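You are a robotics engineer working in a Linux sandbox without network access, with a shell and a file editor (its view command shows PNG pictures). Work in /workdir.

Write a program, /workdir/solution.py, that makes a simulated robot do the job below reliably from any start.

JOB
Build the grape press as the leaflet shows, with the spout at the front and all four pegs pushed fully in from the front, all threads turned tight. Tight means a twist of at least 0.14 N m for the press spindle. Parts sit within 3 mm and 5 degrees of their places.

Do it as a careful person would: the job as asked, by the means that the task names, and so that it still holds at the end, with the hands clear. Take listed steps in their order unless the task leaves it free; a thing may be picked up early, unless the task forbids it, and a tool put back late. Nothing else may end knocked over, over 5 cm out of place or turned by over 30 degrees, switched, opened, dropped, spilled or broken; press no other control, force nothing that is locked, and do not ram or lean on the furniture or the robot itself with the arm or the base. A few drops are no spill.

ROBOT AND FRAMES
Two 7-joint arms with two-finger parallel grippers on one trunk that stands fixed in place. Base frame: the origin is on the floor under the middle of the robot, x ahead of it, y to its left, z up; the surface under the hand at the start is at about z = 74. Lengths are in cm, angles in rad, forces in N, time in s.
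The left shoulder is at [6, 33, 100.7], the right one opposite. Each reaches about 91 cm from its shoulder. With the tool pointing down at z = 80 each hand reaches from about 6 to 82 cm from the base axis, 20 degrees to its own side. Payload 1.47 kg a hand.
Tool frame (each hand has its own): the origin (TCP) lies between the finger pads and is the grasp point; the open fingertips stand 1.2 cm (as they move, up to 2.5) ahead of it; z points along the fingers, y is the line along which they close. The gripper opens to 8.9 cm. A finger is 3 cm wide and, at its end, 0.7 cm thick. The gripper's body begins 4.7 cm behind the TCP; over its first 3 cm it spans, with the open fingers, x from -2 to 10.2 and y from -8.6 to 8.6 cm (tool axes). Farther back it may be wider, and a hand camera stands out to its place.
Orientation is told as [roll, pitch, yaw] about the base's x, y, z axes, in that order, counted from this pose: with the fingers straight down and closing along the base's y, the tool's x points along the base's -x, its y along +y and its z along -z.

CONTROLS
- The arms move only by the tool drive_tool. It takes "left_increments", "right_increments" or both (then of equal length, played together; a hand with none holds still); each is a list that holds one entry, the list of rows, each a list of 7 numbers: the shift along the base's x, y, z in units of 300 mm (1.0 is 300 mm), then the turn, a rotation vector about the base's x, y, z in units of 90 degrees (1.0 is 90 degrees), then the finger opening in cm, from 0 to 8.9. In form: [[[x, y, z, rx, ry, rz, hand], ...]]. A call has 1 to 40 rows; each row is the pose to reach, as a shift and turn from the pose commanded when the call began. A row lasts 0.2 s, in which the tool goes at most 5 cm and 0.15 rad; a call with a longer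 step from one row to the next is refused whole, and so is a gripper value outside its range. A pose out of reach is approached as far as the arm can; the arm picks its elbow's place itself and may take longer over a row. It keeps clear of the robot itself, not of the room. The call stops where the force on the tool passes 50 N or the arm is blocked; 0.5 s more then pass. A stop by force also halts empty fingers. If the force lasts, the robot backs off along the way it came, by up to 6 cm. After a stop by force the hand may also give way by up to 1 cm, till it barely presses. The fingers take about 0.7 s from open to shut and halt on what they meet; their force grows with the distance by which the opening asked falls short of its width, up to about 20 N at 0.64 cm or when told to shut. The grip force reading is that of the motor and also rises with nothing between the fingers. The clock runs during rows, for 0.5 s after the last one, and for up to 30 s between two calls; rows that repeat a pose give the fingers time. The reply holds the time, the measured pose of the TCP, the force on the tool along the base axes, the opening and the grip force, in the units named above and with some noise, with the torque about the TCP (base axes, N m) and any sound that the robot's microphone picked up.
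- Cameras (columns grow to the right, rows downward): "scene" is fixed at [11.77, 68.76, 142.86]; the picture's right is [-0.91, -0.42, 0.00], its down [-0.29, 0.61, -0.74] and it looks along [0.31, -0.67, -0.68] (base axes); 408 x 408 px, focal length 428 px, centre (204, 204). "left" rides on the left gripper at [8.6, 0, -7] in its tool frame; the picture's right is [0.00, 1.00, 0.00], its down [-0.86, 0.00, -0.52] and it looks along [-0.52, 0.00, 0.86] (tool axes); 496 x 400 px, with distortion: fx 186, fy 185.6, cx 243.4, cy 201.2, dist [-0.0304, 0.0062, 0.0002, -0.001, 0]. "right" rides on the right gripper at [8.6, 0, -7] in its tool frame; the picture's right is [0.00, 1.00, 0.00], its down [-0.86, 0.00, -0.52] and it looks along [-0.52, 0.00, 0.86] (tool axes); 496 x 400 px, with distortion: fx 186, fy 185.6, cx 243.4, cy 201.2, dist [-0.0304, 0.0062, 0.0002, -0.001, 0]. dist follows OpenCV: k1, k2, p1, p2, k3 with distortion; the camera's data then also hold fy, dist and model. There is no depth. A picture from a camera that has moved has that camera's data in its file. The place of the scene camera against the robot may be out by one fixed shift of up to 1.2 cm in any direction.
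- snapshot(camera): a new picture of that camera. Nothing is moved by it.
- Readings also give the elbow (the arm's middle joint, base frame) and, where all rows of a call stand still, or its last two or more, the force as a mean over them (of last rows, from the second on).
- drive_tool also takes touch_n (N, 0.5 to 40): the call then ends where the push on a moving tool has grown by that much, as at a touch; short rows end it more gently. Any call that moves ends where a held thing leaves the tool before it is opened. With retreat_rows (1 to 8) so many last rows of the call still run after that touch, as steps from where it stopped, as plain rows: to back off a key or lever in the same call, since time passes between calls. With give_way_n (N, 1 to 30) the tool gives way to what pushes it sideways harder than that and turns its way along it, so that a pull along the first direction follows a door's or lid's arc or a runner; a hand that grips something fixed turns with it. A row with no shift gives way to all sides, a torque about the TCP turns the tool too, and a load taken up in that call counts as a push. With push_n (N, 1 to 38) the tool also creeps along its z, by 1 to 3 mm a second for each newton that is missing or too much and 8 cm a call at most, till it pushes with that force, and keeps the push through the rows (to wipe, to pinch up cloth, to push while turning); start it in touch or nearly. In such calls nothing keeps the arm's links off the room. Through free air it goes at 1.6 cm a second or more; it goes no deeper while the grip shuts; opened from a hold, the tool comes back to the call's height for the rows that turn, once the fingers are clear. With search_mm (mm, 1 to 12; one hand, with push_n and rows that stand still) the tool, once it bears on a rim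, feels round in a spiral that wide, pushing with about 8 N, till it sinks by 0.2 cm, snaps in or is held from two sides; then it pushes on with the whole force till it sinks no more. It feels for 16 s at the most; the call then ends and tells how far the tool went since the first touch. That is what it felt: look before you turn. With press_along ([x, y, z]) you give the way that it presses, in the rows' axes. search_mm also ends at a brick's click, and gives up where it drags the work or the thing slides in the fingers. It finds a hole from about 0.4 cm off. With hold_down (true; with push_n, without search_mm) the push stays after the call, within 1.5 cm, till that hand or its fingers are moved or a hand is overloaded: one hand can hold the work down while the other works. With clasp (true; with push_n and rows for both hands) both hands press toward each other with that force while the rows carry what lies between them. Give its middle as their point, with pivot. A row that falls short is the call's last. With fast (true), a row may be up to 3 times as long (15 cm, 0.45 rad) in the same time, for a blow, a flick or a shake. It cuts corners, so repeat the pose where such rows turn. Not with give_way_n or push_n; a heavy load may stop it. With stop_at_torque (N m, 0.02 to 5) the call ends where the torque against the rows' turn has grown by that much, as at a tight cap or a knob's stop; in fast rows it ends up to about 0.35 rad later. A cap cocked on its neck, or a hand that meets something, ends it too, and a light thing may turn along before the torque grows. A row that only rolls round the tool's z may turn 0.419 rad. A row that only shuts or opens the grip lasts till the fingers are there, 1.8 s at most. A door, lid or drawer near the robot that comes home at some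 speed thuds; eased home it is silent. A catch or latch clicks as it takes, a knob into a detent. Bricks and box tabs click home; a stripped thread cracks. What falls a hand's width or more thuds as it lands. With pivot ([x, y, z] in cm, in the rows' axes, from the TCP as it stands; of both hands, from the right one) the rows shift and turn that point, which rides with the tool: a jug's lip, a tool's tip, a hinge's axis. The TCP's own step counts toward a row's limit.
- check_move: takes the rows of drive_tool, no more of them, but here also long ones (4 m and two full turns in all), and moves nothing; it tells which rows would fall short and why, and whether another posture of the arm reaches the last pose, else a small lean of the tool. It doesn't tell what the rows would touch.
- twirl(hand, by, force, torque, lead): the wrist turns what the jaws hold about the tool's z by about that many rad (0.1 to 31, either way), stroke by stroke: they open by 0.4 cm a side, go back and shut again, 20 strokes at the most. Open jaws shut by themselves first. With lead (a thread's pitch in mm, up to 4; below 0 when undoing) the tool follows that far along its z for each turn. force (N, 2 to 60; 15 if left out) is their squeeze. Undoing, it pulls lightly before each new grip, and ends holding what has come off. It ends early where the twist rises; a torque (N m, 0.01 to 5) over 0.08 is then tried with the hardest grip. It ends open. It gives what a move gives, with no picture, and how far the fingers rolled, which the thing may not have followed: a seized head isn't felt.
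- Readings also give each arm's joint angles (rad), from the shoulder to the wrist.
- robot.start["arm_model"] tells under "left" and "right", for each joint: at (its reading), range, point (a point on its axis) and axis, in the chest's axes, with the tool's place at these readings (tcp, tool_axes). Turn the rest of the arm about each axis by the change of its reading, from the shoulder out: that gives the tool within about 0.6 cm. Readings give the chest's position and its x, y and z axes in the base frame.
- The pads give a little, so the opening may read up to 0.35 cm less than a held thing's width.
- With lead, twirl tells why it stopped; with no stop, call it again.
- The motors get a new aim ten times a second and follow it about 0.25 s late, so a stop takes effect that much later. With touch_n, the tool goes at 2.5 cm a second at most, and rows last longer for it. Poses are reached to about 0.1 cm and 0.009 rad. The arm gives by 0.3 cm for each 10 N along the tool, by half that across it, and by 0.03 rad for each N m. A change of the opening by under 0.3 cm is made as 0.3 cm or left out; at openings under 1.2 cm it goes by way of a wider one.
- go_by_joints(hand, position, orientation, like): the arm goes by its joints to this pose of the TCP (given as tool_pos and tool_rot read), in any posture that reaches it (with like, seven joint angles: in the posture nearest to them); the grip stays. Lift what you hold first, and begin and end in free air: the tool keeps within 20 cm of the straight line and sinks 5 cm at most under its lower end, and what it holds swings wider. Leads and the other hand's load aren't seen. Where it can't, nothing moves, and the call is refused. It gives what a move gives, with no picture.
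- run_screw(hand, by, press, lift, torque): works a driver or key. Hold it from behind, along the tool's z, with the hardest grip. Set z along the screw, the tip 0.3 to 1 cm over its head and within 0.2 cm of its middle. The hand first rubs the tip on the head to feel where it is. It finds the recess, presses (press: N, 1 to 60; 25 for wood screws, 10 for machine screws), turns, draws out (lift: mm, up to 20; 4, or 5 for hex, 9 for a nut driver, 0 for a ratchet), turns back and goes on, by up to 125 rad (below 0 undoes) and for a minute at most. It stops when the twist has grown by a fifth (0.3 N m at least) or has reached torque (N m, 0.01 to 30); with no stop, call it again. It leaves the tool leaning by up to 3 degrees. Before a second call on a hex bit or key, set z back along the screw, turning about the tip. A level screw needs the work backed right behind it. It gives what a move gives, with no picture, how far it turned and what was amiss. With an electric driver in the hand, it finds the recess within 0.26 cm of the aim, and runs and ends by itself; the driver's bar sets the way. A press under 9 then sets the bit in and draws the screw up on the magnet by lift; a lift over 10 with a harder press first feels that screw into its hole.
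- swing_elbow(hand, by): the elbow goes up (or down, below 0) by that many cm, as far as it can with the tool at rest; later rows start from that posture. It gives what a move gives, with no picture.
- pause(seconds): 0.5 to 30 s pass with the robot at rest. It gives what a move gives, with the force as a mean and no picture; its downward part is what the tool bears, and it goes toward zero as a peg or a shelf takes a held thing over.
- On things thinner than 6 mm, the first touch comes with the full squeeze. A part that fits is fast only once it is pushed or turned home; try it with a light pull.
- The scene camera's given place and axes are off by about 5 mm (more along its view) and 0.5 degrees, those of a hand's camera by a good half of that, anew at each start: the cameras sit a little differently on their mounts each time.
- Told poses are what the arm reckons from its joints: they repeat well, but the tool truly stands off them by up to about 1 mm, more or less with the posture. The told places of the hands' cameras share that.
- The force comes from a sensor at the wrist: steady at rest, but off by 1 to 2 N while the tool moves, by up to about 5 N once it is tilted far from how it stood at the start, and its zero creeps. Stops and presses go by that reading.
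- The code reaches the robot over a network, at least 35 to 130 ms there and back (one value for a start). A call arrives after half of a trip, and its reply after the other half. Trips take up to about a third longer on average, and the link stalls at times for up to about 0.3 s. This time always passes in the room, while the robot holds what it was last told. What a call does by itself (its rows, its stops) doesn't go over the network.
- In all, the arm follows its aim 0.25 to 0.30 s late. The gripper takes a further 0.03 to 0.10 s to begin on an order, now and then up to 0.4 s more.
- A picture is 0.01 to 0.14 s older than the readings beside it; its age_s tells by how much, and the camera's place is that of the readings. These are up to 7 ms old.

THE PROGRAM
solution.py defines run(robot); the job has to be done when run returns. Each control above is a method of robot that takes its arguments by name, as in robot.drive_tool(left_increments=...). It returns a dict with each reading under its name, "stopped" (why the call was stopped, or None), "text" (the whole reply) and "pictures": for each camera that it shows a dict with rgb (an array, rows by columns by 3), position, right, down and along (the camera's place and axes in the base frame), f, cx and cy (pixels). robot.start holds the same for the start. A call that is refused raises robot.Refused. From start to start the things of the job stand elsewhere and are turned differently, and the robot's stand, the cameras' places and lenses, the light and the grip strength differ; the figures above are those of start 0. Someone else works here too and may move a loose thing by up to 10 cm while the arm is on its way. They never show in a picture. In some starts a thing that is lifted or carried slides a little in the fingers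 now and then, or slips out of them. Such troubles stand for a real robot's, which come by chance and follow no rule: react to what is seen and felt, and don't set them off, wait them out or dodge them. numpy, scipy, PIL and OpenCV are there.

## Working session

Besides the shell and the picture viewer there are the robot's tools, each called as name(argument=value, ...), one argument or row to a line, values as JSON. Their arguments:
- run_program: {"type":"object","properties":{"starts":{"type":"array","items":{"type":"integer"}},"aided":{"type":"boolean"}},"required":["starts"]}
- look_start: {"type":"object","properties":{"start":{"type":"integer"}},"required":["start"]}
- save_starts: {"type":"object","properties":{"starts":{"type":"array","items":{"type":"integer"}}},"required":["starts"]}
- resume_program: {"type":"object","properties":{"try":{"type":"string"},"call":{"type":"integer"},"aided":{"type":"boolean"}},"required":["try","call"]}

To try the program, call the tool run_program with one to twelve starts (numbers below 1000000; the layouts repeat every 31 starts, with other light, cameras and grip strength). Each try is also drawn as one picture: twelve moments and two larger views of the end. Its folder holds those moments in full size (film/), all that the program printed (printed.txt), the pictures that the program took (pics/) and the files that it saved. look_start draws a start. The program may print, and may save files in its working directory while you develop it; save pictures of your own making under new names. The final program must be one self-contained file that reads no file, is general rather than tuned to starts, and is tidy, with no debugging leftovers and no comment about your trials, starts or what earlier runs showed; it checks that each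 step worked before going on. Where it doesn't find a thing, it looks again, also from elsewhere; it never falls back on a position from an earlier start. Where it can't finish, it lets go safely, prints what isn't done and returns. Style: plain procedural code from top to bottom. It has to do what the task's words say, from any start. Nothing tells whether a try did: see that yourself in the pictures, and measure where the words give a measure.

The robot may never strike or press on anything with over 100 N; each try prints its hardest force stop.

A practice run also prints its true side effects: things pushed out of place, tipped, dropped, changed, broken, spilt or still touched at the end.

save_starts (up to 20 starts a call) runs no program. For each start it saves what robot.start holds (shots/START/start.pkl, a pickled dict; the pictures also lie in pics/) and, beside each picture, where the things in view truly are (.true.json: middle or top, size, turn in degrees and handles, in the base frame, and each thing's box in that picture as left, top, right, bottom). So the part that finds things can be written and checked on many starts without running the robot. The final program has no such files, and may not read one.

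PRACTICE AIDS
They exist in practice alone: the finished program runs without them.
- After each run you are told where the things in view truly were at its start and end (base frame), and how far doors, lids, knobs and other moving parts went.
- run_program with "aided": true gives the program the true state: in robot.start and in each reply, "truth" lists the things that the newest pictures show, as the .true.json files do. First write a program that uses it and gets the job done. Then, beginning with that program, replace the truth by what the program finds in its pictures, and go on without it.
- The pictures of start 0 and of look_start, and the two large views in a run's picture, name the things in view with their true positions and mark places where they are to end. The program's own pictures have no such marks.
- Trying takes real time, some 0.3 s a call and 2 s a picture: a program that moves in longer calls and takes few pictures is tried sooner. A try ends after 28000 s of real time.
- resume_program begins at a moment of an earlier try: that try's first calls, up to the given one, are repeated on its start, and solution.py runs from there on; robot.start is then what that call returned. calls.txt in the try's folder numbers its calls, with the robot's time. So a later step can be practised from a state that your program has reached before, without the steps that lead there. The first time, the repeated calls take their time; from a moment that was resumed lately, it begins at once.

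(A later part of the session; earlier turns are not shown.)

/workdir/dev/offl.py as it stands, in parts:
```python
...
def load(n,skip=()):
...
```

```bash
cd /workdir/dev; cat s2_see.py; cat s3_find.py
```

```text
# ---------------------------------------------------------------- pictures

# Colours relative to the table top, as (yellowness, redness, brightness): the mean and the spread of each shade.
SHADES = (("table", (0, 0, 0.03), (0.022, 0.014, 0.16)), ("table", (0.02, 0, -0.4), (0.03, 0.018, 0.25)),
          ("table", (0.09, 0.015, -1.0), (0.06, 0.03, 0.3)),
          ("maple", (0.19, -0.03, 0.13), (0.05, 0.016, 0.15)), ("maple", (0.22, -0.015, -0.4), (0.08, 0.022, 0.3)),
          ("oak", (0.39, 0.055, -0.27), (0.08, 0.024, 0.15)), ("oak", (0.44, 0.06, -0.8), (0.1, 0.035, 0.3)),
          ("walnut", (0.2, 0.13, -0.95), (0.11, 0.04, 0.35)), ("walnut", (0.1, 0.075, -0.6), (0.06, 0.03, 0.25)),
          ("red", (-0.01, 0.7, -1.1), (0.06, 0.2, 0.35)), ("red", (-0.03, 0.28, -0.55), (0.05, 0.1, 0.25)),
          ("paper", (-0.11, -0.022, 0.43), (0.028, 0.018, 0.12)), ("steel", (-0.09, -0.01, -0.1), (0.028, 0.02, 0.22)),
          ("clay", (0.2, 0.38, -0.58), (0.07, 0.03, 0.18)), ("clay", (0.42, 0.34, -0.8), (0.14, 0.06, 0.25)),
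          ("floor", (0.38, 0.22, -0.15), (0.12, 0.06, 0.25)), ("green", (0.3, -0.65, -0.35), (0.14, 0.2, 0.35)),
          ("dark", (-0.1, 0.02, -1.3), (0.15, 0.1, 0.5)))
COLOURS = tuple(dict.fromkeys(name for name, _, _ in SHADES))
PALETTE = {kind: {piece.colour for piece in shape} - {None} for kind, shape in SHAPES.items()}
PALETTE.update({"plate": {"maple"}, "block": {"walnut", "steel"}})


def camera(view):
    """The camera's axes (as rows) and place, with what has been learnt of how it sits on its mount."""
    mount = state.mounts[view.hand]
    return Rotation.from_rotvec(mount[3:]).as_matrix() @ view.axes, view.place + mount[:3] @ view.axes


def project(view, points):
    """Pixels of the points, and the points in the camera's frame."""
    axes, place = camera(view)
    local = (points - place) @ axes.T
    x, y = np.moveaxis(local[..., :2] / local[..., 2:].clip(0.5), -1, 0)
    k1, k2, p1, p2, k3 = view.lens
    r2 = (x * x + y * y).clip(None, 4)
    gain = 1 + r2 * (k1 + r2 * (k2 + r2 * k3))
    bent = [x * gain + 2 * p1 * x * y + p2 * (r2 + 2 * x * x), y * gain + p1 * (r2 + 2 * y * y) + 2 * p2 * x * y]
    return np.stack(bent, axis=-1) * view.focal + view.centre, local


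def pixel_index(view, points):
    """For each point its pixel in the flattened picture; 0, which is never free, where it isn't in view."""
    pixels, local = project(view, points)
    height, width = view.free.shape
    column, row = np.moveaxis(np.rint(pixels).astype(np.int32), -1, 0)
    index = (row * width + column) * ((local[..., 2] > 2) & (column >= 0) & (column < width) & (row >= 0) & (row < height))
    return index * view.free.ravel()[index]


def silhouette(view, shape, pose):
    mask = np.zeros(view.free.shape, np.uint8)
    for piece in shape:
        pixels, local = project(view, apply(pose, skin([piece], 1.5)))
        if (local[:, 2] > 2).all():
            cv2.fillConvexPoly(mask, cv2.convexHull(np.rint(pixels).astype(np.int32)), 1)
    return mask > 0


def read_view(hand, picture):
    rgb = picture["rgb"].astype(np.float32)
    red, green, blue = cv2.split(np.log(cv2.GaussianBlur(rgb, (0, 0), 0.7) + 8))
    view = SimpleNamespace(
        hand=hand, place=np.array(picture["position"], float), lens=np.array(picture["dist"], float),
        axes=Rotation.from_matrix([picture["right"], picture["down"], picture["along"]]).as_matrix(),
        focal=np.array([picture["f"], picture["fy"]]), centre=np.array([picture["cx"], picture["cy"]]),
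        contrast=cv2.GaussianBlur(cv2.cvtColor(rgb / 255, cv2.COLOR_RGB2Lab) * np.float32([1, 1.5, 1.5]), (0, 0), 0.6),
        tint=cv2.merge([green - blue, red - green - 0.55 * (green - blue), green]), free=np.zeros(green.shape, bool))
    view.free[4:-4, 4:-4] = True
    view.free[int(view.centre[1] + 0.68 * view.focal[1]):] = False
    opening = state.reply[hand + "_grip_width"]
    fingers = finger_shape(opening)
    pads = silhouette(view, [piece for piece in fingers if piece.centre[2] > fingertip(opening) - 3], tool(hand))
    links = silhouette(view, grown(fingers + [box((0, 0, fingertip(opening) - 6), (2.4, opening + 11, 2), "black")], 0.3),
                       tool(hand))
    black = red < np.median(red[pads]) + 0.6
    view.free &= ~ndimage.binary_dilation(pads | links & black, iterations=4)
    return view


def snapshot(hand):
    return read_view(hand, state.robot.snapshot(camera=hand)["pictures"][hand])


def table_tint(views):
    """The commonest colour that these pictures show on the middle of the table."""
    spots = np.array([(x, y, TABLE) for x in range(32, 66) for y in range(-55, 55)])
    indices = [pixel_index(view, spots) for view in views]
    seen = np.vstack([view.tint.reshape(-1, 3)[index[index > 0]] for view, index in zip(views, indices)])
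    tint = np.median(seen, axis=0)
    for _ in range(8):
        tint = np.average(seen, axis=0, weights=np.exp(-(((seen - tint) / (0.06, 0.04, 0.3)) ** 2).sum(axis=1)))
    return tint


def colours(view):
    """For each colour, how likely each pixel of the flattened picture is to show it."""
    if not hasattr(view, "colours"):
        tint = (view.tint.reshape(-1, 3) - state.tints[view.hand]).astype(np.float32)
        odds = {name: np.zeros(len(tint), np.float32) for name in COLOURS}
        for name, mean, spread in SHADES:
            odds[name] += (1 + (((tint - np.float32(mean)) / np.float32(spread)) ** 2).sum(axis=1) / 6) ** -4.5 \
                / np.prod(spread)
        total = sum(odds.values())
        view.colours = {name: (value / total).astype(np.float16) for name, value in odds.items()}
    return view.colours


# ---------------------------------------------------------------- fitting shapes to the edges in pictures

def outline(shape, eye, step):
    """Points on a shape's edges and on its outline as seen from the eye, their directions, and each one's line."""
    lines = []
    for piece in (piece for piece in shape if piece.edged):
        along = [np.linspace(-1, 1, max(2, int(2 * h / step))) * max(0.3, 1 - 0.25 / max(h, 0.01)) for h in piece.half]
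        if piece.axis is None:
            for a, s, t in product(range(3), BOTH, BOTH):
                if piece.half[a] > 0.2:
                    lines.append((piece, np.outer(along[a], SAME[a, :3]) + s * SAME[(a + 1) % 3, :3]
                                  + t * SAME[(a + 2) % 3, :3], SAME[a, :3]))
            continue
        axis, u, v = (SAME[(piece.axis + k) % 3, :3] for k in range(3))
        radius, to_eye = piece.half @ u, eye - piece.centre
        angles = np.linspace(0, 2 * np.pi, max(12, int(6.3 * radius / step)), endpoint=False)[:, None]
        ring, tangent = np.cos(angles) * u + np.sin(angles) * v, np.cos(angles) * v - np.sin(angles) * u
        lines += [(piece, ring + s * axis, tangent) for s in (BOTH if piece.half @ axis else (1,))]
        if piece.colour and np.hypot(to_eye @ u, to_eye @ v) > radius:
            for s in BOTH:
                angle = np.arctan2(to_eye @ v, to_eye @ u) + s * np.arccos(radius / np.hypot(to_eye @ u, to_eye @ v))
                lines.append((piece, np.outer(along[piece.axis], axis) + np.cos(angle) * u + np.sin(angle) * v, axis))
    return (np.vstack([piece.centre + piece.half * unit for piece, unit, _ in lines]),
            np.vstack([np.broadcast_to(direction, unit.shape) for _, unit, direction in lines]),
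            np.concatenate([np.full(len(unit), k) for k, (_, unit, _) in enumerate(lines)]))


def hidden(thing, eye, points):
    """Which of the points the thing hides from the eye."""
    eye = (eye - thing.pose[:3, 3]) @ thing.pose[:3, :3]
    rays = (points - thing.pose[:3, 3]) @ thing.pose[:3, :3] - eye + 1e-9
    covered = np.zeros(len(points), bool)
    for piece in thing.shape:
        if piece.colour is None:
            continue
        half, start = piece.half - 0.04, eye - piece.centre
        a, b = (-half - start) / rays, (half - start) / rays
        enter, leave = np.minimum(a, b).max(axis=1), np.maximum(a, b).min(axis=1)
        if piece.axis is not None:
            across = np.arange(3) != piece.axis
            square, mixed = (rays[:, across] ** 2).sum(axis=1), rays[:, across] @ start[across]
            root = np.sqrt((mixed ** 2 - square * (start[across] @ start[across] - half[piece.axis - 1] ** 2)).clip(0))
            enter, leave = np.maximum(enter, (-mixed - root) / square), np.minimum(leave, (-mixed + root) / square)
            ends = start[across] + np.stack([enter, leave.clip(None, 1)])[..., None] * rays[:, across]
            enter[(norm(ends, axis=2) < piece.bore + 0.04).all(axis=0)] = 1
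        covered |= (enter < leave) & (enter < 1) & (leave > 0)
    return covered


def in_sight(view, thing, points):
    """Which of these points on the thing the picture shows, given all that is known to be in the way."""
    eye = camera(view)[1]
    shown = pixel_index(view, points) > 0
    shown[shown] = ~hidden(thing, eye, points[shown])
    to_thing = middle(thing) - eye
    for other in obstacles(thing):
        to_other = middle(other) - eye
        apart = norm(np.cross(to_other, to_thing)) / norm(to_thing)
        if shown.any() and apart < SIZE[other.kind] + SIZE[thing.kind]:
            shown[shown] = ~hidden(other, eye, points[shown])
    return shown


SIZE = {kind: norm(np.subtract(*bounds(shape))) / 2 for kind, shape in SHAPES.items()}


def visible_edges(view, thing):
    """The edge points, in the thing's frame, that the picture should show on their own, and their normals in it."""
    eye = apply(inv(thing.pose), camera(view)[1])[0]
    points, directions, lines = outline(thing.shape, eye, max(0.3, norm(middle(thing) - camera(view)[1]) / 60))
    shown = in_sight(view, thing, apply(thing.pose, points))
    points, directions, lines = points[shown], directions[shown], lines[shown]
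    pixels, local = project(view, apply(thing.pose, points))
    tangents = project(view, apply(thing.pose, points + 0.05 * directions))[0] - pixels
    lengths = norm(tangents, axis=1)
    normals = tangents[:, ::-1] * (-1, 1) / lengths[:, None].clip(1e-9)
    usable = lengths > 0.015 * view.focal[0] / local[:, 2]
    i, j = cKDTree(pixels).query_pairs(6, output_type="ndarray").T
    gap = np.abs(((pixels[i] - pixels[j]) * normals[i]).sum(axis=1))
    crowded = (lines[i] != lines[j]) & (np.abs((normals[i] * normals[j]).sum(axis=1)) > 0.9) & (gap > 0.02) & (gap < 2.5)
    usable[i[crowded]] = usable[j[crowded]] = False
    return points[usable], normals[usable]


def find_edges(view, pixels, normals, reach):
    """How far along each normal the picture has an edge, and how strong that is (0 to 1)."""
    steps = np.arange(-reach - 1, reach + 1.01, 0.5)
    profile = 0
    for aside in (-1.2, 0, 1.2):
        spots = (pixels + aside * normals[:, ::-1] * (1, -1))[:, None] + steps[:, None] * normals[:, None]
        profile = profile + cv2.remap(view.contrast, spots.astype(np.float32), None, cv2.INTER_LINEAR,
                                      borderMode=cv2.BORDER_REPLICATE) / 3
    slope, steps = norm(profile[:, 2:] - profile[:, :-2], axis=2), steps[2:-2]
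    before, here, after = slope[:, :-2], slope[:, 1:-1], slope[:, 2:]
    merit = np.where((here >= before) & (here > after), here.clip(None, 15) * np.exp(-(steps / reach) ** 2), 0)
    best = np.arange(len(pixels)), merit.argmax(axis=1)
    bend = (before[best] - 2 * here[best] + after[best]).clip(None, -1e-6)
    strength = np.where(merit[best] > 0, ((here[best] - 1.5) / 5).clip(0, 1), 0)
    return np.where(strength > 0, steps[best[1]] + 0.25 * (before[best] - after[best]) / bend, 0), strength


def leeway(travel, degrees, axes=np.eye(3)):
    """The stiffness of a belief that a pose is right within so many cm along and degrees about the axes."""
    both = np.kron(np.eye(2), axes)
    return both @ np.diag(np.concatenate([np.broadcast_to(travel, 3), np.radians(np.broadcast_to(degrees, 3))]) ** -2.0) @ both.T


ON_TABLE = leeway((2, 2, 0.005), (0.02, 0.02, 15))
ANYHOW = leeway(1.5, 12)
SEATED = leeway(0.4, 3)
MOUNT = leeway(0.3, 0.4)


def fit(things, views, beliefs, reaches, calibrate=False):
    """Moves the things till their edges lie on those in the pictures; with calibrate, the cameras' mounts too."""
    size = 6 * len(things) + 12
    moved = np.zeros(size)
    moved[-12:] = np.concatenate([state.mounts[hand] for hand in HANDS]) * calibrate
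    stiffness = np.zeros((size, size))
    for k, belief in enumerate(list(beliefs) + [MOUNT] * 2):
        stiffness[6 * k:6 * k + 6, 6 * k:6 * k + 6] = belief
    for step, reach in enumerate(reaches):
        if step % 2 == 0:
            edges = [(k, view, *visible_edges(view, thing)) for k, thing in enumerate(things) for view in views
                     if norm(middle(thing) - view.place) < 70 and np.dot(middle(thing) - view.place, view.axes[2]) > 0]
        slopes, offsets, weights = [np.zeros((0, size))], [[]], [[]]
        for k, view, points, normals in edges:
            if len(points) == 0:
                continue
            world = apply(things[k].pose, points)
            pixels, local = project(view, world)
            offset, strength = find_edges(view, pixels, normals, reach)
            pull = np.c_[normals, -(normals * local[:, :2]).sum(axis=1) / local[:, 2]] * view.focal[0] / local[:, 2:]
            push = pull @ camera(view)[0]
            slope = np.zeros((len(points), size))
            slope[:, 6 * k:6 * k + 6] = np.c_[push, np.cross(world - middle(things[k]), push)]
            if calibrate:
                column = size - 12 + 6 * HANDS.index(view.hand)
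                slope[:, column:column + 6] = np.c_[-pull, np.cross(local, pull)]
            slopes.append(slope)
            offsets.append(offset)
            weights.append(strength * min(0.5, 40 / len(points)))
        slopes, offsets, weights = np.vstack(slopes), np.concatenate(offsets), np.concatenate(weights)
        change = np.zeros(size)
        for scale in (1.0, 0.6, 0.4, 0.3, 0.25):
            weighted = slopes.T * (weights / (1 + ((offsets - slopes @ change) / (scale * reach)) ** 2))
            change = np.linalg.solve(weighted @ slopes + stiffness, weighted @ offsets - stiffness @ moved)
        moved += change
        for k, thing in enumerate(things):
            centre, spin = middle(thing), np.eye(4)
            spin[:3, :3] = Rotation.from_rotvec(change[6 * k + 3:6 * k + 6]).as_matrix()
            thing.pose = shift(centre + change[6 * k:6 * k + 3]) @ spin @ shift(-centre) @ thing.pose
        if calibrate:
            state.mounts = dict(zip(HANDS, moved[-12:].reshape(2, 6).copy()))


def likeness(thing, views):
    """How well the pictures show the thing where it is thought to be, by its edges and its colours (0 to 1)."""
    surfaces = [skin([piece], 0.7) for piece in thing.shape if piece.colour]
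    pieces = np.concatenate([np.full(len(points), k) for k, points in enumerate(surfaces)])
    surface = apply(thing.pose, np.vstack(surfaces))
    edges, matching, seen = [np.zeros(4)], np.full(len(surfaces), 2.0), np.full(len(surfaces), 4.0)
    for view in views:
        points, normals = visible_edges(view, thing)
        if len(points):
            offset, strength = find_edges(view, project(view, apply(thing.pose, points))[0], normals, 3)
            edges.append(strength * np.exp(-(offset / 1.2) ** 2))
            shown = in_sight(view, thing, surface)
            index = pixel_index(view, surface[shown])
            np.add.at(matching, pieces[shown], sum(colours(view)[name][index] for name in PALETTE[thing.kind]))
            np.add.at(seen, pieces[shown], 1)
    return np.concatenate(edges).mean() * np.exp(0.5 * np.average(np.log(matching / seen), weights=np.sqrt(seen)))

# ---------------------------------------------------------------- finding the things on the table

INVENTORY = ("base", "beam", "post holder", "peg holder", "pan", "basket", "leaflet", "plate", "post", "post", "spindle",
             "peg", "peg", "peg", "peg", "block")
PLAUSIBLE, CONVINCING = 0.2, 0.35
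LEAFLET_FOOT = [box((0.4, 0, 1.2), (1.2, 42.0, 1.4), "paper")]
GRID = tuple(((FAR_CORNER - CORNER - 10 * Z) / CELL).astype(int))


def cell_centres(cells):
    return (np.stack(np.unravel_index(cells, GRID), axis=-1) + 0.5) * CELL + CORNER


def table_top(views):
    """The outline of the table that the robot stands at."""
    spots = cell_centres(np.arange(0, np.prod(GRID), GRID[2])) - CELL / 2 * Z
    indices = [pixel_index(view, spots) for view in views]
    votes = sum(np.where(index > 0, colours(view)["table"][index] - np.float32(0.5), 0) for view, index in zip(views, indices))
    patches = ndimage.label(ndimage.binary_opening(votes.reshape(GRID[:2]) > 0.3, iterations=3))[0].ravel()
    central = (patches > 0) & (np.abs(spots[:, :2] - (55, 0)) < (20, 50)).all(axis=1)
    return cv2.convexHull(spots[np.isin(patches, patches[central]), :2].astype(np.float32))


def over_table(spots):
    """How far these spots are inside the table's outline."""
    corners = state.table[:, 0]
    sides = np.roll(corners, -1, axis=0) - corners
    inward = sides[:, ::-1] * (-1, 1) / norm(sides, axis=1)[:, None]
    return (spots[..., :2] @ inward.T - (corners * inward).sum(axis=1)).min(axis=-1)


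def carve(views):
    """The cells of space over the table through which it isn't seen, and where each picture shows them."""
    columns = np.arange(0, np.prod(GRID), GRID[2])
    cells = (columns[over_table(cell_centres(columns)) > -3, None] + np.arange(GRID[2])).ravel()
    centres, votes = cell_centres(cells), np.zeros(len(cells), np.float32)
    for view in views:
        index = pixel_index(view, centres)
        votes += np.where(index > 0, colours(view)["table"][index] - np.float32(0.3), 0)
        keep = votes < 1.5
        cells, centres, votes = cells[keep], centres[keep], votes[keep]
    indices = np.array([pixel_index(view, centres) for view in views])
    keep = (indices > 0).sum(axis=0) > 1
    return SimpleNamespace(cells=cells[keep], indices=indices[:, keep], views=views,
                           spoken_for=[{name: np.zeros(view.free.size, bool) for name in COLOURS} for view in views])


def speak_for(space, thing):
    """Marks the thing's own colours in its outline as explained, so that they don't count for another thing."""
    for view, marks in zip(space.views, space.spoken_for):
        mask = silhouette(view, grown(thing.shape, 0.3), thing.pose).ravel()
        for name in {"leaflet": COLOURS[1:], "beam": ("oak", "walnut", "green")}.get(thing.kind, PALETTE[thing.kind]):
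            marks[name] |= mask


def evidence(space, palette):
    """For each cell, from -1 to 1, how well the pictures agree that it is filled with these colours."""
    total = np.zeros(len(space.cells), np.float32)
    for view, index, marks in zip(space.views, space.indices, space.spoken_for):
        vote = np.zeros(view.free.size, np.float32)
        for name, share in colours(view).items():
            if name in palette:
                vote += share * ~marks[name]
            else:
                vote -= share * np.float32(1.0 if name in ("table", "paper", "floor") else 0.3)
        if "paper" in palette:
            vote = cv2.morphologyEx(vote.reshape(view.free.shape), cv2.MORPH_CLOSE, np.ones((41, 41))).ravel()
        vote[0] = 0
        total += vote[index]
    volume = np.full(np.prod(GRID), -0.8, np.float32)
    volume[space.cells] = total / ((space.indices > 0).sum(axis=0) + 1)
    return volume


def stances(kind, anyhow):
    """The turns in which a thing is looked for: as it rests on the table or, with anyhow, also leaning."""
    if not anyhow:
        widest = {"basket": 0, "plate": 0, "block": 0, "leaflet": 30, "pan": 180, "spindle": 180, "peg": 180}.get(kind, 90)
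        return [turn(Z, yaw) @ rest for rest in RESTS[kind] for yaw in range(-widest, widest + 1, 5)]
    rolls = (0,) if kind in ROUND else range(0, 360 if kind == "pan" else 180, 45)
    return [turn(Z, yaw) @ turn(Y, lean) @ turn(Z, roll) for lean in range(0, 91 if kind == "post" else 181, 10)
            for yaw in np.linspace(0, 360, 1 + int(35 * np.sin(np.radians(lean))), endpoint=False) for roll in rolls]


def proposals(kind, volume, anyhow, count):
    """The poses in which the thing's shape best fills the cells of its colours, with none of them round it."""
    shape = LEAFLET_FOOT if kind == "leaflet" else SHAPES[kind]
    centre = np.mean(bounds(shape), axis=0)
    rng = np.random.default_rng(0)
    core = [rng.permutation(skin([piece], 0.4)) for piece in grown(shape, -0.3)]
    shares = np.sqrt([len(points) for points in core])
    core = rng.permutation(np.vstack([points[:int(100 * share / shares.sum())] for points, share in zip(core, shares)]))
    halo = rng.permutation(skin(grown(shape, 1.2), 0.7))[:80]
    strides = np.array([GRID[1] * GRID[2], GRID[2], 1])
    filled = np.flatnonzero(volume > 0.1)
    spots = cell_centres(filled)
    filled = filled[(over_table(spots) > 0) & (np.hypot(spots[:, 0] - 6, np.abs(spots[:, 1]) - 33) < 83)]
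    filled = filled if len(filled) < 20000 or not anyhow else rng.choice(filled, 20000, replace=False)
    found, turns = [], stances(kind, anyhow)
    for stance in turns:
        inner, outer = (np.rint((points - centre) @ stance[:3, :3].T / CELL).astype(int) for points in (core, halo))
        outer = outer[(outer[:, 2] <= inner[:, 2].max()) & (outer[:, 2] >= inner[:, 2].min())]
        level = apply(stance, centre)[0, 2]
        cells = filled if anyhow else filled[filled % GRID[2] == int(level / CELL)]
        for used, keep in ((8, 300), (100, 6 + 200 // len(turns))):
            scores = volume.take(cells[:, None] + inner[:used] @ strides, mode="clip").mean(axis=1) \
                - 0.6 * volume.take(cells[:, None] + outer[:used] @ strides, mode="clip").clip(0).mean(axis=1)
            best = np.argsort(-scores)[:keep]
            cells, scores = cells[best], scores[best]
        for score, place in zip(scores, cell_centres(cells)):
            place = place if anyhow else np.array([*place[:2], TABLE + level])
            found.append((score, shift(place - apply(stance, centre)[0]) @ stance))
    chosen = []
    for score, pose in sorted(found, key=lambda item: -item[0]):
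        if score > -0.2 and len(chosen) < count and not any(near(kind, pose, other, 1.2, 15) for other in chosen):
            chosen.append(pose)
    return chosen


def offset(kind, pose, other):
    """How far, in cm and in degrees, a thing in this pose is from looking like one in the other."""
    centre = np.mean(bounds(SHAPES[kind]), axis=0)
    if kind in ROUND:
        angle = np.arccos(np.clip(pose[:3, 2] @ other[:3, 2], -1, 1))
    else:
        angle = min(norm(turn_between(pose @ alike, other)) for alike in ALIKE[kind])
    return norm(apply(pose, centre) - apply(other, centre)), np.degrees(angle)


def near(kind, pose, other, travel, degrees):
    distance, angle = offset(kind, pose, other)
    return distance < travel and angle < degrees


def at_rest(thing):
    """The nearest pose in which the thing rests on the table."""
    centre, options = np.mean(bounds(thing.shape), axis=0), []
    for rest, alike in product(RESTS[thing.kind], ALIKE[thing.kind]):
        spin = thing.pose @ alike @ inv(rest)
        stance = turn(Z, np.degrees(np.arctan2(spin[1, 0] - spin[0, 1], spin[0, 0] + spin[1, 1]))) @ rest
        options.append(shift((*(middle(thing) - apply(stance, centre)[0])[:2], TABLE)) @ stance)
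    return min(options, key=lambda pose: offset(thing.kind, thing.pose, pose)[1])


def best_views(thing, views, count=8):
    """The nearest pictures that show most of the thing."""
    points = apply(thing.pose, skin(thing.shape, 2.0))
    worth = [(pixel_index(view, points) > 0).mean() ** 2 / norm(view.place - middle(thing)) for view in views]
    return [views[k] for k in np.argsort(worth)[::-1][:count] if worth[k] > 0]


def tried_out(kind, pose, belief, views):
    """A thing fitted to the pictures from this first guess, with the merit that it has there."""
    thing = new_thing(kind, pose)
    thing.belief, thing.views = belief, best_views(thing, views)
    fit([thing], thing.views, [belief], (6, 5, 4, 3, 2.5, 2.5))
    points = apply(thing.pose, skin(thing.shape, 1.0))
    clash = -min([points[:, 2].min() - TABLE] + [distance_to(t.shape, apply(inv(t.pose), points)).min() for t in state.things])
    thing.merit = likeness(thing, thing.views) * (0.92 if belief is ANYHOW else 1) - 0.2 * max(0, clash - 0.7)
    return thing


def search(kind, space):
    """The likeliest thing of this kind among what isn't accounted for; None if there is no likely one."""
    volume = evidence(space, PALETTE[kind])
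    guesses = [(pose, ON_TABLE) for pose in proposals(kind, volume, False, 10)]
    for holder in state.things:
        if (kind, holder.kind) == ("peg", "peg holder"):
            slots = [holder.pose @ alike @ shift((-2.75, y, 2.4)) @ LYING for alike in ALIKE[holder.kind] for y in PEG_SLOTS]
            guesses += [(pose, SEATED) for pose in slots
                        if not any(t.kind == kind and near(kind, t.pose, pose, 3, 181) for t in state.things)]
    found = [tried_out(kind, *guess, space.views) for guess in guesses]
    if kind in ("post", "spindle") or kind in PARTS and max((t.merit for t in found), default=0) < CONVINCING:
        leaning = [tried_out(kind, pose, ANYHOW, space.views) for pose in proposals(kind, volume, True, 6)]
        found += leaning + [tried_out(kind, at_rest(t), ON_TABLE, space.views) for t in leaning
                            if near(kind, t.pose, at_rest(t), 0.8, 10)]
    return max((t for t in found if t.merit > PLAUSIBLE), key=lambda t: t.merit, default=None)


def missing():
    """The kinds of the things whose places aren't known, as often as one is missing."""
    kinds = list(INVENTORY)
    for thing in state.things:
        kinds.remove(thing.kind)
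    return kinds


def map_clutter(space):
    """Notes how far each spot is from the jugs and dishes that stand on the table."""
    solid = ndimage.binary_opening((evidence(space, {"green", "clay"}) > 0.2).reshape(GRID))
    pieces = ndimage.label(solid)[0]
    sizes = np.bincount(pieces[..., :8].ravel())
    solid &= np.isin(pieces, np.flatnonzero(sizes > 200))
    coarse = np.pad(ndimage.maximum_filter(solid, 2)[1::2, 1::2, 1::2], ((0, 0), (0, 0), (0, 10)))
    return ndimage.distance_transform_edt(~coarse) - 1.0 if coarse.any() else np.full(coarse.shape, 9.0)


def take_stock(views):
    """Checks the known things against these pictures of the whole table, and looks for the others."""
    first = state.table is None
    if first:
        state.tints = {hand: table_tint([view for view in views if view.hand == hand]) for hand in HANDS}
        state.table = table_top(views)
    space = carve(views)
    for thing in [t for t in state.things if not t.fitted]:
        state.things = obstacles(thing)
        again = tried_out(thing.kind, thing.pose, thing.belief, views)
        if again.merit > 0.75 * min(thing.merit, 0.6):
            thing.pose, thing.views = again.pose, again.views
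            state.things.append(thing)
    for thing in state.things:
        speak_for(space, thing)
    for kind in missing():
        thing = search(kind, space)
        if thing:
            state.things.append(thing)
            speak_for(space, thing)
        if first and kind in ("base", "basket", "spindle"):
            fit(state.things, views, [t.belief for t in state.things], (5, 4, 3, 3, 2.5, 2.5), calibrate=True)
    if first:
        state.clutter = map_clutter(space)
        for thing in state.things:
            thing.merit = likeness(thing, thing.views)
```

```bash
cd /workdir/dev; cat s4_plan.py; cat offl.py; cat t5.py; cat t6.py; cat t2.py; cat par.sh; cat collect.py
```

```text
# ---------------------------------------------------------------- planning how to take and place a part

GAP = 1.6  # how much wider than a part the fingers open
STANDOFF = 7.0  # how far back the hand halts to look at a part
LIFT = 4.0
HOVER = 0.8  # how far short of touching a part halts before it is put in
DOWN = turn(Y, 180)


def grips(frame, width, tilts=(0,), depths=(0,), cost=0.0):
    """Ways to grip a part at a frame of its own, along whose z the fingers point and along whose y they close."""
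    return [SimpleNamespace(pose=frame @ turn(Y, tilt) @ turn(Z, flip) @ shift((depth - fingertip(width)) * Z),
                            width=width, cost=cost + max(depths) - depth)
            for tilt, flip, depth in product(tilts, (0, 180), depths)]


def unhindered(kind, candidates):
    """The grips in which only the pads touch the part."""
    return [grip for grip in candidates
            if distance_to(SHAPES[kind], apply(grip.pose, hand_points(grip.width + 0.6)[0])).min() > 0.2]


WALL = DOWN @ turn(Z, 90)
HUB_GRIPS = grips(shift(7.6 * Z) @ WALL, 3.2)
GRIPS = {
    "pan": [grip for angle in (0, 60, -60, 120, -120) for grip in grips(
        turn(Z, angle) @ shift((6.3, 0, 0.75)) @ turn(Y, 8.5) @ WALL, 0.5, depths=(0, -0.4), cost=abs(angle) / 200)],
    "basket": grips(shift((4.7, 0, 5.5)) @ WALL, 1.07),
    "plate": grips(shift(1.6 * Z) @ DOWN, 3.15),
    "block": grips(shift(0.5 * Z) @ DOWN, 4.2),
    "post": unhindered("post", [grip for z in (0, 2.2, 4.4) for spin, width in ((0, 3.6), (90, 3.2)) for grip in grips(
        shift(z * Z) @ turn(Z, spin), width, range(15, 181, 15), (1.0, 0.6, 0.2), z / 15)]),
    "peg": [grip for z in (-1.3, -1.7) for grip in grips(shift(z * Z), 1.8, (30, 45, 60, 75, 90), (0.6, 0.3), -1.3 - z)],
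    "beam": [grip for y in (0, 2.5, 5) for grip in grips(
        shift((0, y, 1.8)) @ WALL, 4.8, (-30, -15, 0, 15, 30), (1.0, 0.2), y / 4)],
    "spindle": HUB_GRIPS + unhindered("spindle", [grip for z in (4.7, 5.4) for spin in (0, 30, -30, 90) for grip in grips(
        shift(z * Z) @ turn(Z, spin), 2.05, (75, 90, 105, 120, 135), (0.8, 0.5), 1.0)]),
}
TWINS = {**ALIKE, **{kind: [turn(Z, angle) for angle in range(0, 360, 15)] for kind in ROUND}}


def goal_at(pose, depth, way=-Z):
    """A place for a part, which it enters along the way, from that depth before it."""
    return SimpleNamespace(pose=pose, depth=depth, way=way)


def hand_room(poses, widths, things):
    """The room to spare round the open hand in each of the poses."""
    spare = np.zeros(len(poses))
    for width in set(widths):
        points, pads = hand_points(width + GAP)
        spare[widths == width] = room(apply(poses[widths == width], points), pads, things)
    return spare


def workable(options, hands, things):
    """For each option and hand that can follow its chain of tool poses clear of the things, a costed copy."""
    options = [option for option in options if option.chain[1][2, 2] < 0.1]
    if not options:
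        return []
    chains = np.array([option.chain for option in options])
    widths = np.array([option.grip.width for option in options])
    nearby = [t for t in things if norm(chains[:, 1, :3, 3] - middle(t), axis=1).min() < SIZE[t.kind] + 28]
    spare = np.full(len(options), 1.0)
    for share, end in product((0, 0.35, 1), (0, 2)):
        clear = spare > 0
        if share or not end:
            poses = (1 - share) * chains[clear, 1] + share * chains[clear, end]
            spare[clear] = np.minimum(spare[clear], hand_room(poses, widths[clear], nearby) + share * 0.2)
    found = []
    for hand in hands:
        wrists = chains[:, 1, :3, 3] - 25 * chains[:, 1, :3, 2]
        chosen = np.flatnonzero((spare > 0) & (norm(wrists - state.arms[hand].points[1], axis=1) < 72))
        if len(chosen):
            for k, joints, cost in zip(chosen, *postures(hand, chains[chosen], things)):
                cost += 1.5 * (1 - spare[k]) ** 2 + (1 + chains[k, 1, 2, 2]) ** 2
                if np.isfinite(cost):
                    found.append(SimpleNamespace(**vars(options[k]), hand=hand, joints=joints, cost=cost))
    return found


def ways_to_take(thing, things, candidates=None):
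    """The ways in which a hand can come to the part, grip it and lift it."""
    options = []
    for grip, twin in product(candidates or GRIPS[thing.kind], TWINS[thing.kind]):
        pose = thing.pose @ twin @ grip.pose
        if thing.kind == "beam" or abs(pose[2, 1]) < 0.6:
            options.append(SimpleNamespace(grip=grip, twin=twin,
                                           chain=[pose @ shift(-STANDOFF * Z), pose, shift(LIFT * Z) @ pose]))
    return workable(options, HANDS, things)


def ways_to_place(kind, takes, goals, things):
    """The ways in which the hands, with the grips of these takes, can put the part in and draw back."""
    options = []
    for grip, twin, goal in product({id(take.grip): take.grip for take in takes}.values(), TWINS[kind], goals):
        pose = goal.pose @ twin @ grip.pose
        options.append(SimpleNamespace(grip=grip, twin=twin, goal=goal, chain=[
            shift(-(goal.depth + HOVER) * goal.way) @ pose, pose, pose @ shift(-STANDOFF * Z)]))
    return workable(options, {take.hand for take in takes}, things)


def in_the_way(thing, poses, things):
    """Whether the part, in these poses, would run into one of the things that lie about."""
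    points = np.vstack([apply(pose, skin(thing.shape, 0.8)) for pose in poses])
    return any(distance_to(t.shape, apply(inv(t.pose), points)).min() < 0 for t in things if not t.fitted)


def plan_transfer(thing, goals, things):
    """The best way to take the part and the way to put it in at one of the goals; None if there is none."""
    goals = [goal for goal in goals if not in_the_way(
        thing, [shift(-back * goal.way) @ goal.pose for back in np.linspace(0, goal.depth + HOVER + 1, 5)], things)]
    if not goals or in_the_way(thing, [shift(rise * Z) @ thing.pose for rise in (1.5, 2.5, LIFT)], things):
        return None
    takes = ways_to_take(thing, things)
    pairs = [(take.cost + place.cost + take.grip.cost + 0.1 * np.abs(take.joints[2] - place.joints[0]).sum(), take, place)
             for place in ways_to_place(thing.kind, takes, goals, things) for take in takes
             if take.hand == place.hand and take.grip is place.grip]
    for cost, take, place in sorted(pairs, key=lambda pair: pair[0])[:12]:
        load = SimpleNamespace(thing=thing, pose=inv(take.grip.pose))
        if route(take.hand, take.joints[2], place.joints[0], take.grip.width, load, things):
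            return SimpleNamespace(thing=thing, take=take, place=place, cost=cost)
    return None


def free_spots(thing):
    """Spots on the table with room round them for the part, the best first."""
    spots = np.array([(x, y, TABLE + 2) for x in range(30, 72, 3) for y in range(-60, 61, 3)])
    spare = np.min([distance_to(t.shape, apply(inv(t.pose), spots)) for t in obstacles(thing)] + [
        over_table(spots) + 2, state.clutter[tuple(((spots - CORNER) / CLUTTER_CELL).astype(int).T)]], axis=0)
    spare -= SIZE[thing.kind]
    ahead = apply(inv(fitted("base")[0].pose), spots)
    usable = (spare > 1) & ((ahead[:, 0] > 0) | (np.abs(ahead[:, 1]) > POST_Y + SIZE[thing.kind] + 5))
    worth = spare.clip(None, 7) - 0.08 * norm(spots - middle(thing), axis=1) - 0.1 * np.abs(spots[:, 0] - 50)
    chosen = []
    for spot in spots[usable][np.argsort(-worth[usable])]:
        if all(norm(spot - other) > 10 for other in chosen):
            chosen.append(spot)
    return chosen


def plan_aside(thing, goals=()):
    """A plan to put the part down on a free spot; with goals, such that it can be taken on to one of them."""
    things = obstacles(thing)
    rest = at_rest(thing)
    rest = shift((*-apply(rest, np.mean(bounds(thing.shape), axis=0))[0, :2], 0)) @ rest
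    for spot in free_spots(thing)[:4]:
        poses = [shift((*spot[:2], 0)) @ turn(Z, yaw) @ rest for yaw in range(0, 360, 360 if thing.kind in ROUND[:3] else 45)]
        poses = [pose for pose in poses if not goals or plan_transfer(new_thing(thing.kind, pose), goals, things)]
        plan = plan_transfer(thing, [goal_at(pose, 1.0) for pose in poses], things)
        if plan:
            return plan
    return None


def plan_step(parts, goals):
    """A plan to put one of the parts in or, failing that, one that makes way for it or gives a better hold on it."""
    plans = [plan for plan in (plan_transfer(part, goals, obstacles(part)) for part in parts) if plan]
    if plans:
        return min(plans, key=lambda plan: plan.cost)
    for part in parts:
        sites = np.array([middle(part)] + [goal.pose[:3, 3] for goal in goals])
        for other in obstacles(part):
            if other.kind in PARTS and not other.fitted and distance_to(other.shape, apply(inv(other.pose), sites)).min() < 16:
                plan = plan_transfer(part, goals, obstacles(part, other)) and plan_aside(other)
                if plan:
                    return plan
    return next(filter(None, (plan_aside(part, goals) for part in parts)), None)


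def fitted(kind):
    return [thing for thing in state.things if thing.kind == kind and thing.fitted]


def places(kind):
    """The places on the press, as far as it is built, where the next part of this kind may go."""
    base = fitted("base")[0].pose

    def centred(host, height):
        centre = np.mean([middle(thing) for thing in fitted(host)], axis=0)
        return shift((*centre[:2] - base[:2, 3], height)) @ base

    if kind == "post":
        goals = [goal_at(base @ shift((0, s * POST_Y, 12.2)), 3.5) for s in BOTH]
    elif kind == "peg":
        level = fitted("beam")[0].pose @ shift(1.8 * Z) if fitted("beam") else base @ shift(4.2 * Z)
        level = level @ turn(Z, 180 * (level[0, 0] < 0))
        goals = [goal_at(level @ shift((-3.4, s * POST_Y, 0)) @ LYING, 4.6, level[:3, 0]) for s in BOTH]
    else:
        host, height, depth = {"pan": ("base", 6.0, 1.5), "basket": ("base", 6.4, 2.0), "plate": ("basket", 11.6, 2.6),
                               "block": ("plate", 15.0, 1.2), "beam": ("post", 18.4, 3.5),
                               "spindle": ("beam", 20.3, 2.0)}[kind]
        goals = [goal_at(centred(host, height), depth)]
    if kind == "spindle":
        goals = [goal_at(goals[0].pose @ turn(Z, yaw), goals[0].depth) for yaw in range(0, 180, 30)]
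    return [goal for goal in goals if not any(near(kind, goal.pose, t.pose, 4, 181) for t in fitted(kind))]
import pickle,sys,time
for f in('s0_parts','s1_arm','s2_see','s3_find','s4_plan'): exec(compile(open(f'/workdir/dev/{f}.py').read(),f,'exec'))
def load(n,skip=()):
    sh=pickle.load(open(f'/workdir/data/s{n}.pkl','rb'))
    state.mounts={h:np.zeros(6) for h in HANDS};state.things=[];views=[];truth={}
    for k,(h,p,r,t) in enumerate(sh):
        for x in t or []: truth[(x['name'],tuple(x['centre']))]=x
        if k%10 in skip: continue
        state.reply=r;v=read_view(h,p);v.rgb=p['rgb'];views.append(v)
    state.tints={h:table_tint([v for v in views if v.hand==h]) for h in HANDS}
    return views,list(truth.values())
NAMES={'must pan':'pan','grape basket':'basket','pressing plate':'plate','thrust block':'block','press beam':'beam','press post':'post','walnut peg':'peg','press spindle':'spindle','peg holder':'peg holder','post holder':'post holder','press leaflet':'leaflet'}
PAINT=dict(table=(128,128,128),maple=(120,255,255),oak=(0,140,255),walnut=(20,50,110),red=(0,0,255),paper=(255,255,255),steel=(255,200,120),floor=(180,130,200),clay=(255,0,255),green=(0,200,0),dark=(90,0,0))
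def paint(v):
    return (sum(colours(v)[n].astype(np.float32)[:,None]*np.float32(c) for n,c in PAINT.items()).reshape(*v.free.shape,3)*(0.4+0.6*v.free[...,None])).astype(np.uint8)
def overlay(v,things,s=2):
    im=cv2.resize(v.rgb[:,:,::-1],None,fx=s,fy=s,interpolation=cv2.INTER_CUBIC).copy()
    im[cv2.resize((~v.free).astype(np.uint8),None,fx=s,fy=s,interpolation=0)>0]//=np.uint8([1,2,2])
    for t in things:
        p,n=visible_edges(v,t)
        for q in project(v,apply(t.pose,p))[0]: cv2.circle(im,(int(((q[0]+.5)*s-.5)*16),int(((q[1]+.5)*s-.5)*16)),14,(255,255,0),-1,cv2.LINE_AA,4)
    return im
def mont(ims,cols,out='/workdir/tmp/a.png'):
    ims=list(ims)
    while len(ims)%cols: ims.append(np.zeros_like(ims[0]))
    cv2.imwrite(out,np.vstack([np.hstack(ims[i:i+cols]) for i in range(0,len(ims),cols)]))
def truth_of(kind,tr): return [t for t in tr if NAMES.get(t['name'])==kind]
def err(thing,tr):
    ts=truth_of(thing.kind,tr)
    if not ts: return np.zeros(3)*np.nan,None
    t=min(ts,key=lambda t:norm(middle(thing)-t['centre']))
    return middle(thing)-t['centre'],t
def yaw_of(p): return np.degrees(np.arctan2(p[1,0],p[0,0]))
np.set_printoptions(precision=2,suppress=True,linewidth=160)
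LAYOUTS=(0,1,4,6,7,9,12,16,18,21,25,30)
def load_fit(n):
    V,tr=load(n);ths,state.mounts,state.table=pickle.load(open(f'/workdir/data/fit{n}.pkl','rb'))
    state.things=[new_thing(k,p) for k,p in ths];return V,tr
def crop(v,th,size=300,half=None,things=None):
    c,l=project(v,middle(th)[None]);r=(half or SIZE[th.kind]*1.05)*v.focal[0]/l[0,2];s=size/2/r
    M=np.float32([[s,0,size/2-s*c[0,0]],[0,s,size/2-s*c[0,1]]])
    im=cv2.warpAffine(v.rgb[:,:,::-1],M,(size,size),flags=cv2.INTER_CUBIC)
    m=cv2.warpAffine((~v.free).astype(np.uint8),M,(size,size),flags=0);im[m>0]//=np.uint8([1,2,2])
    for t in [th] if things is None else things:
        p,n=visible_edges(v,t)
        if not len(p): continue
        q=project(v,apply(t.pose,p))[0];o,st=find_edges(v,q,n,3)
        for a,g in zip(q@M[:,:2].T+M[:,2],st*np.exp(-(o/1.2)**2)): cv2.circle(im,(int(a[0]*16),int(a[1]*16)),18,(255,255,0) if g>.5 else (255,0,255),-1,cv2.LINE_AA,4)
    return im
def load_stock(n):
    V,tr=load(n);ths,state.mounts,state.table,state.clutter=pickle.load(open(f'/workdir/data/stock{n}.pkl','rb'))
    state.things=[new_thing(k,p) for k,p,a in ths]
    for t,(k,p,a) in zip(state.things,ths): t.belief=ANYHOW if a else ON_TABLE;t.merit=.6
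    return V,tr
def fake_robot():
    st=pickle.load(open('/workdir/shots/0/start.pkl','rb'));state.robot=SimpleNamespace(start=st);state.reply=st
    state.arms={h:read_arm(h) for h in HANDS};state.idle={h:np.full((1,3),999.) for h in HANDS};state.load={h:None for h in HANDS}
    state.parked={h:postures(h,pointing_down((24,SIDE[h]*80,112),180+SIDE[h]*69)[None,None],[])[0][0,0] for h in HANDS}
    state.idle={h:skeleton(h,state.parked[h][None])[1][0] for h in HANDS}
def load_world(n):
    ths,state.mounts,state.table,state.clutter=pickle.load(open(f'/workdir/data/stock{n}.pkl','rb'))
    state.things=[new_thing(k,p) for k,p,a in ths];b=state.things[0];b.fitted=True;b.pose=b.pose@turn(Z,180*(b.pose[0,0]<0));fake_robot()
def tdesc(p): return 'tilt%3.0f dir%4.0f cam%s'%(np.degrees(np.arccos(np.clip(-p[2,2],-1,1))),np.degrees(np.arctan2(p[1,2],p[0,2])),p[:3,0].round(1))
ORDER=("pan","basket","plate","block","post","post","peg","peg","beam","peg","peg","spindle")
def advance(k):
    for kind in ORDER[:k]:
        th=[x for x in state.things if x.kind==kind and not x.fitted][0];th.pose=places(kind)[0].pose@(shift(Z) if kind=='peg' else SAME);th.fitted=True
def limiter(pose,width,things):
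    pts,pads=hand_points(width+GAP);P=apply(pose,pts)
    c=[((P[:,2]-TABLE-pads).min(),'table'),(room(P+0,pads,[]),'clutter/table')]+[((distance_to(t.shape,apply(inv(t.pose),P))-pads).min(),t.kind) for t in things]
    return min(c,key=lambda x:x[0])
def why(options,things,hands=HANDS,top=4):
    options=[o for o in options if o.chain[1][2,2]<.1]
    L=[min([limiter(p,o.grip.width,things) for p in o.chain[:]],key=lambda x:x[0]) for o in options]
    ok=[o for o,l in zip(options,L) if l[0]>0]
    print('    options',len(options),'clear',len(ok),'best',[(round(float(l[0]),2),l[1],tdesc(o.chain[1])) for l,o in sorted(zip(L,options),key=lambda x:-x[0][0])[:top]])
    if ok: print('    ik',{h:int(np.isfinite(postures(h,np.array([o.chain for o in ok]),things)[1]).sum()) for h in hands})
def diagnose(thing,goals,things=None):
    global workable
    things=obstacles(thing) if things is None else things;w=workable
    def spy(o,h,t):
        why(o[::max(1,len(o)//1500)],t,h);r=w(o,h,t);print('    workable',len(r));return r
    workable=spy
    print('  in the way',[in_the_way(thing,[shift(-b*g.way)@g.pose for b in np.linspace(0,g.depth+HOVER+1,5)],things) for g in goals],'buried',in_the_way(thing,[shift(r*Z)@thing.pose for r in (1.5,2.5,4)],things))
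    print('  plan',bool(plan_transfer(thing,goals,things)));workable=w
def loose(kind): return [x for x in state.things if x.kind==kind and not x.fitted]
exec(open('/workdir/dev/offl.py').read())
print({k:len(v) for k,v in GRIPS.items()})
for n in map(int,sys.argv[1:]):
    load_world(n);print('L',n,middle(state.things[0]))
    for kind in ("pan","basket","plate","block","post","post","peg","peg","beam","peg","peg","spindle"):
        for tries in range(4):
            t=time.time();goals=places(kind);p=plan_step([x for x in state.things if x.kind==kind and not x.fitted],goals)
            if not p: print('  ',kind,'NO PLAN');th=[x for x in state.things if x.kind==kind and not x.fitted][0];th.pose=goals[0].pose;th.fitted=True;break
            done=any(p.place.goal is g for g in goals)
            print('  ',kind,'' if done else 'ASIDE %s to %s'%(p.thing.kind,p.place.goal.pose[:2,3]),p.take.hand[0],'%.1f=%.1f+%.1f+%.1f'%(p.cost,p.take.cost,p.place.cost,p.take.grip.cost),tdesc(p.take.chain[1]),'->',tdesc(p.place.chain[1]),'%.0fs'%(time.time()-t), '' if route(p.take.hand,state.parked[p.take.hand],p.take.joints[0],p.take.grip.width+GAP,None,state.things) else 'NO ROUTE',flush=True)
            p.thing.pose=p.place.goal.pose@p.place.twin@(shift(Z) if done and kind=='peg' else SAME)
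            if done: p.thing.fitted=True;break
exec(open('/workdir/dev/offl.py').read())
for a in sys.argv[1:]:
    n,k,i=map(int,a.split(','));load_world(n);advance(k);kind=ORDER[k];th=loose(kind)[i];print('L',n,kind,middle(th))
    diagnose(th,places(kind))
exec(open('/workdir/dev/offl.py').read())
for n in map(int,sys.argv[1:]):
    V,tr=load(n);t=time.time();state.table=None;take_stock(V)
    o=f'L{n} {time.time()-t:.0f}s missing {missing()} |'
    E=[err(th,tr)[0] for th in state.things if th.kind not in('base','leaflet')];c=np.nanmedian(E,axis=0)*(1,1,0)
    for th in state.things:
        e,tt=err(th,tr);e=norm(e-c+(th.kind=='leaflet')*2.2*X)
        if th.kind=='post holder' and abs(yaw_of(th.pose))>5: o+=' FLIP'
        if e>(.6 if th.kind=='leaflet' else .25) or th.merit<.45 or th.belief is ANYHOW: o+=' %s%s %.2f/%.1f'%(th.kind,'*' if th.belief is ANYHOW else '',th.merit,e)
    print(o,flush=True)
    pickle.dump(([(t.kind,t.pose,t.belief is ANYHOW) for t in state.things],state.mounts,state.table,state.clutter),open(f'/workdir/data/stock{n}.pkl','wb'))
#!/bin/bash
# par.sh script args... : splits args over two processes
export OMP_NUM_THREADS=1 OPENBLAS_NUM_THREADS=1
s=$1; shift; a=("$@"); h=$(( (${#a[@]}+1)/2 ))
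python3 $s "${a[@]:0:$h}" > /workdir/tmp/o1.txt 2>&1 &
python3 $s "${a[@]:$h}" > /workdir/tmp/o2.txt 2>&1; wait; cat /workdir/tmp/o1.txt /workdir/tmp/o2.txt

import pickle
SURVEY = ((50, 60, 90, 30), (28, 44, 270, 15), (50, 45, 270, 15), (62, 30, 270, 30), (50, 30, 300, 30), (38, 30, 180, 30),
          (38, 15, 180, 30), (50, 15, 180, 30), (62, 15, 60, 30), (28, 12, 90, 15))
def run(robot):
    state.robot, state.reply = robot, robot.start
    state.arms = {hand: read_arm(hand) for hand in HANDS}
    state.opening = {hand: 0.0 for hand in HANDS}
    state.load = {hand: None for hand in HANDS}
    state.things = []
    state.clutter = [new_thing("unseen", SAME, [box((65, 0, 85), (90, 220, 21), "any"), box((93, 0, 88), (34, 220, 27), "any")])]
    for hand in HANDS:
        pose = tool(hand)
        print(hand, 'apart', move(hand, shift((0, SIDE[hand] * max(0, 34 - SIDE[hand] * pose[1, 3]), 108 - pose[2, 3])) @ pose))
    for hand in HANDS:
        print(hand, 'park', park(hand))
    shots = []
    for hand in HANDS:
        for x, y, yaw, tilt in SURVEY:
            t = state.reply['t']
            ok = go_to(hand, pointing_down((x, SIDE[hand] * y, 106), SIDE[hand] * yaw, tilt))
            if not ok: print(hand, x, y, 'failed', state.reply['text'][-300:])
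            r = robot.snapshot(camera=hand)
            shots.append((hand, r['pictures'][hand], {k: v for k, v in state.reply.items() if k != 'pictures'}, r.get('truth')))
        print(hand, 'park', park(hand))
    pickle.dump(shots, open('survey.pkl', 'wb'))
```

```bash
cd /workdir; cat > tmp/tr.py <<'E'
import json,glob
for n in range(31):
    T={}
    for f in glob.glob(f'shots/{n}/pics/*.true.json'):
        j=json.load(open(f))
        L=j if isinstance(j,list) else j.get('things',j)
        for t in L: T[(t['name'],tuple(t.get('centre',t.get('middle',[]))))]=t
    o=''
    for (nm,c),t in sorted(T.items()):
        if nm in('must pan','grape basket','pressing plate','thrust block','press beam','press post','walnut peg','press spindle','peg holder','post holder','press leaflet'): continue
        o+=f" | {nm} {[round(x) for x in c]} {t.get('size')} {t.get('turn_deg',t.get('yaw',t.get('turn')))}"
    print(n,o)
print(t)
E
python3 tmp/tr.py
```

```text
0 
1 
2 
3 
4 
5 
6 
7 
8 
9 
10 
11 
12 
13 
14 
15 
16 
17 
18 
19 
20 
21 
22 
23 
24 
25 
26 
27 
28 
29 
30 
{'name': 'walnut peg', 'centre': [30.3, 21.8, 76.5], 'size': [1.8, 1.8, 7.6], 'yaw': -75.0, 'tilt': 90, 'foot_top_z': [75.4, 77.5], 'box': [276, 81, 289, 124]}
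```

```bash
cd /workdir; cat > tmp/tr.py <<'E'
import pickle
for n in (0,1,4,6,7,9,12,16,18,21,25,30):
    sh=pickle.load(open(f'/workdir/data/s{n}.pkl','rb'));T={}
    for h,p,r,tt in sh:
        for t in tt or []: T[(t['name'],tuple(t['centre']))]=t
    o=''
    for (nm,c),t in sorted(T.items()):
        if nm in('must pan','grape basket','pressing plate','thrust block','press beam','press post','walnut peg','press spindle','peg holder','post holder','press leaflet'): continue
        o+=f" | {nm} {[round(x) for x in c]} {t.get('size')} {t.get('yaw')}"
    print(n,o)
E
python3 tmp/tr.py; ls shots/0/pics; ls runs | tail -5; ls runs/018*/ | head
```

```text
0  | clay dish [86, 41, 76] [14.8, 14.8, 4.0] 0.0 | porch pitcher [86, -67, 82] [20.3, 12.4, 15.6] -15.0
1  | clay dish [81, 51, 76] [14.8, 14.8, 4.0] 0.0 | porch pitcher [81, -57, 82] [20.3, 12.4, 15.6] -15.0
4  | porch pitcher [86, -52, 82] [20.3, 12.4, 15.6] -15.0
6  | porch pitcher [86, -52, 82] [20.3, 12.4, 15.6] -15.0
7  | clay dish [86, 46, 76] [14.8, 14.8, 4.0] 0.0 | porch pitcher [86, -62, 82] [20.3, 12.4, 15.6] -15.0
9  | clay dish [86, 46, 76] [14.8, 14.8, 4.0] 0.0 | porch pitcher [86, -62, 82] [20.3, 12.4, 15.6] -15.0
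12 
16  | clay dish [81, 46, 76] [14.8, 14.8, 4.0] 0.0 | porch pitcher [81, -62, 82] [20.3, 12.4, 15.6] -15.0
18  | clay dish [81, 51, 76] [14.8, 14.8, 4.0] 0.0 | porch pitcher [81, -57, 82] [20.3, 12.4, 15.6] -15.0
21  | clay dish [81, 41, 76] [14.8, 14.8, 4.0] 0.0 | porch pitcher [81, -67, 82] [20.3, 12.4, 15.6] -15.0
25  | clay dish [86, 46, 76] [14.8, 14.8, 4.0] 0.0 | porch pitcher [86, -62, 82] [20.3, 12.4, 15.6] -15.0
30  | clay dish [81, 51, 76] [14.8, 14.8, 4.0] 0.0 | porch pitcher [81, -57, 82] [20.3, 12.4, 15.6] -15.0
000_left.json
000_left.png
000_left.true.json
000_right.json
000_right.png
000_right.true.json
000_scene.json
000_scene.png
000_scene.true.json
019_start30
019_start4
019_start6
019_start7
019_start9
runs/018_start0/:
calls.txt
film
film.png
pics
printed.txt
solution.py
survey.pkl

runs/018_start21/:
```

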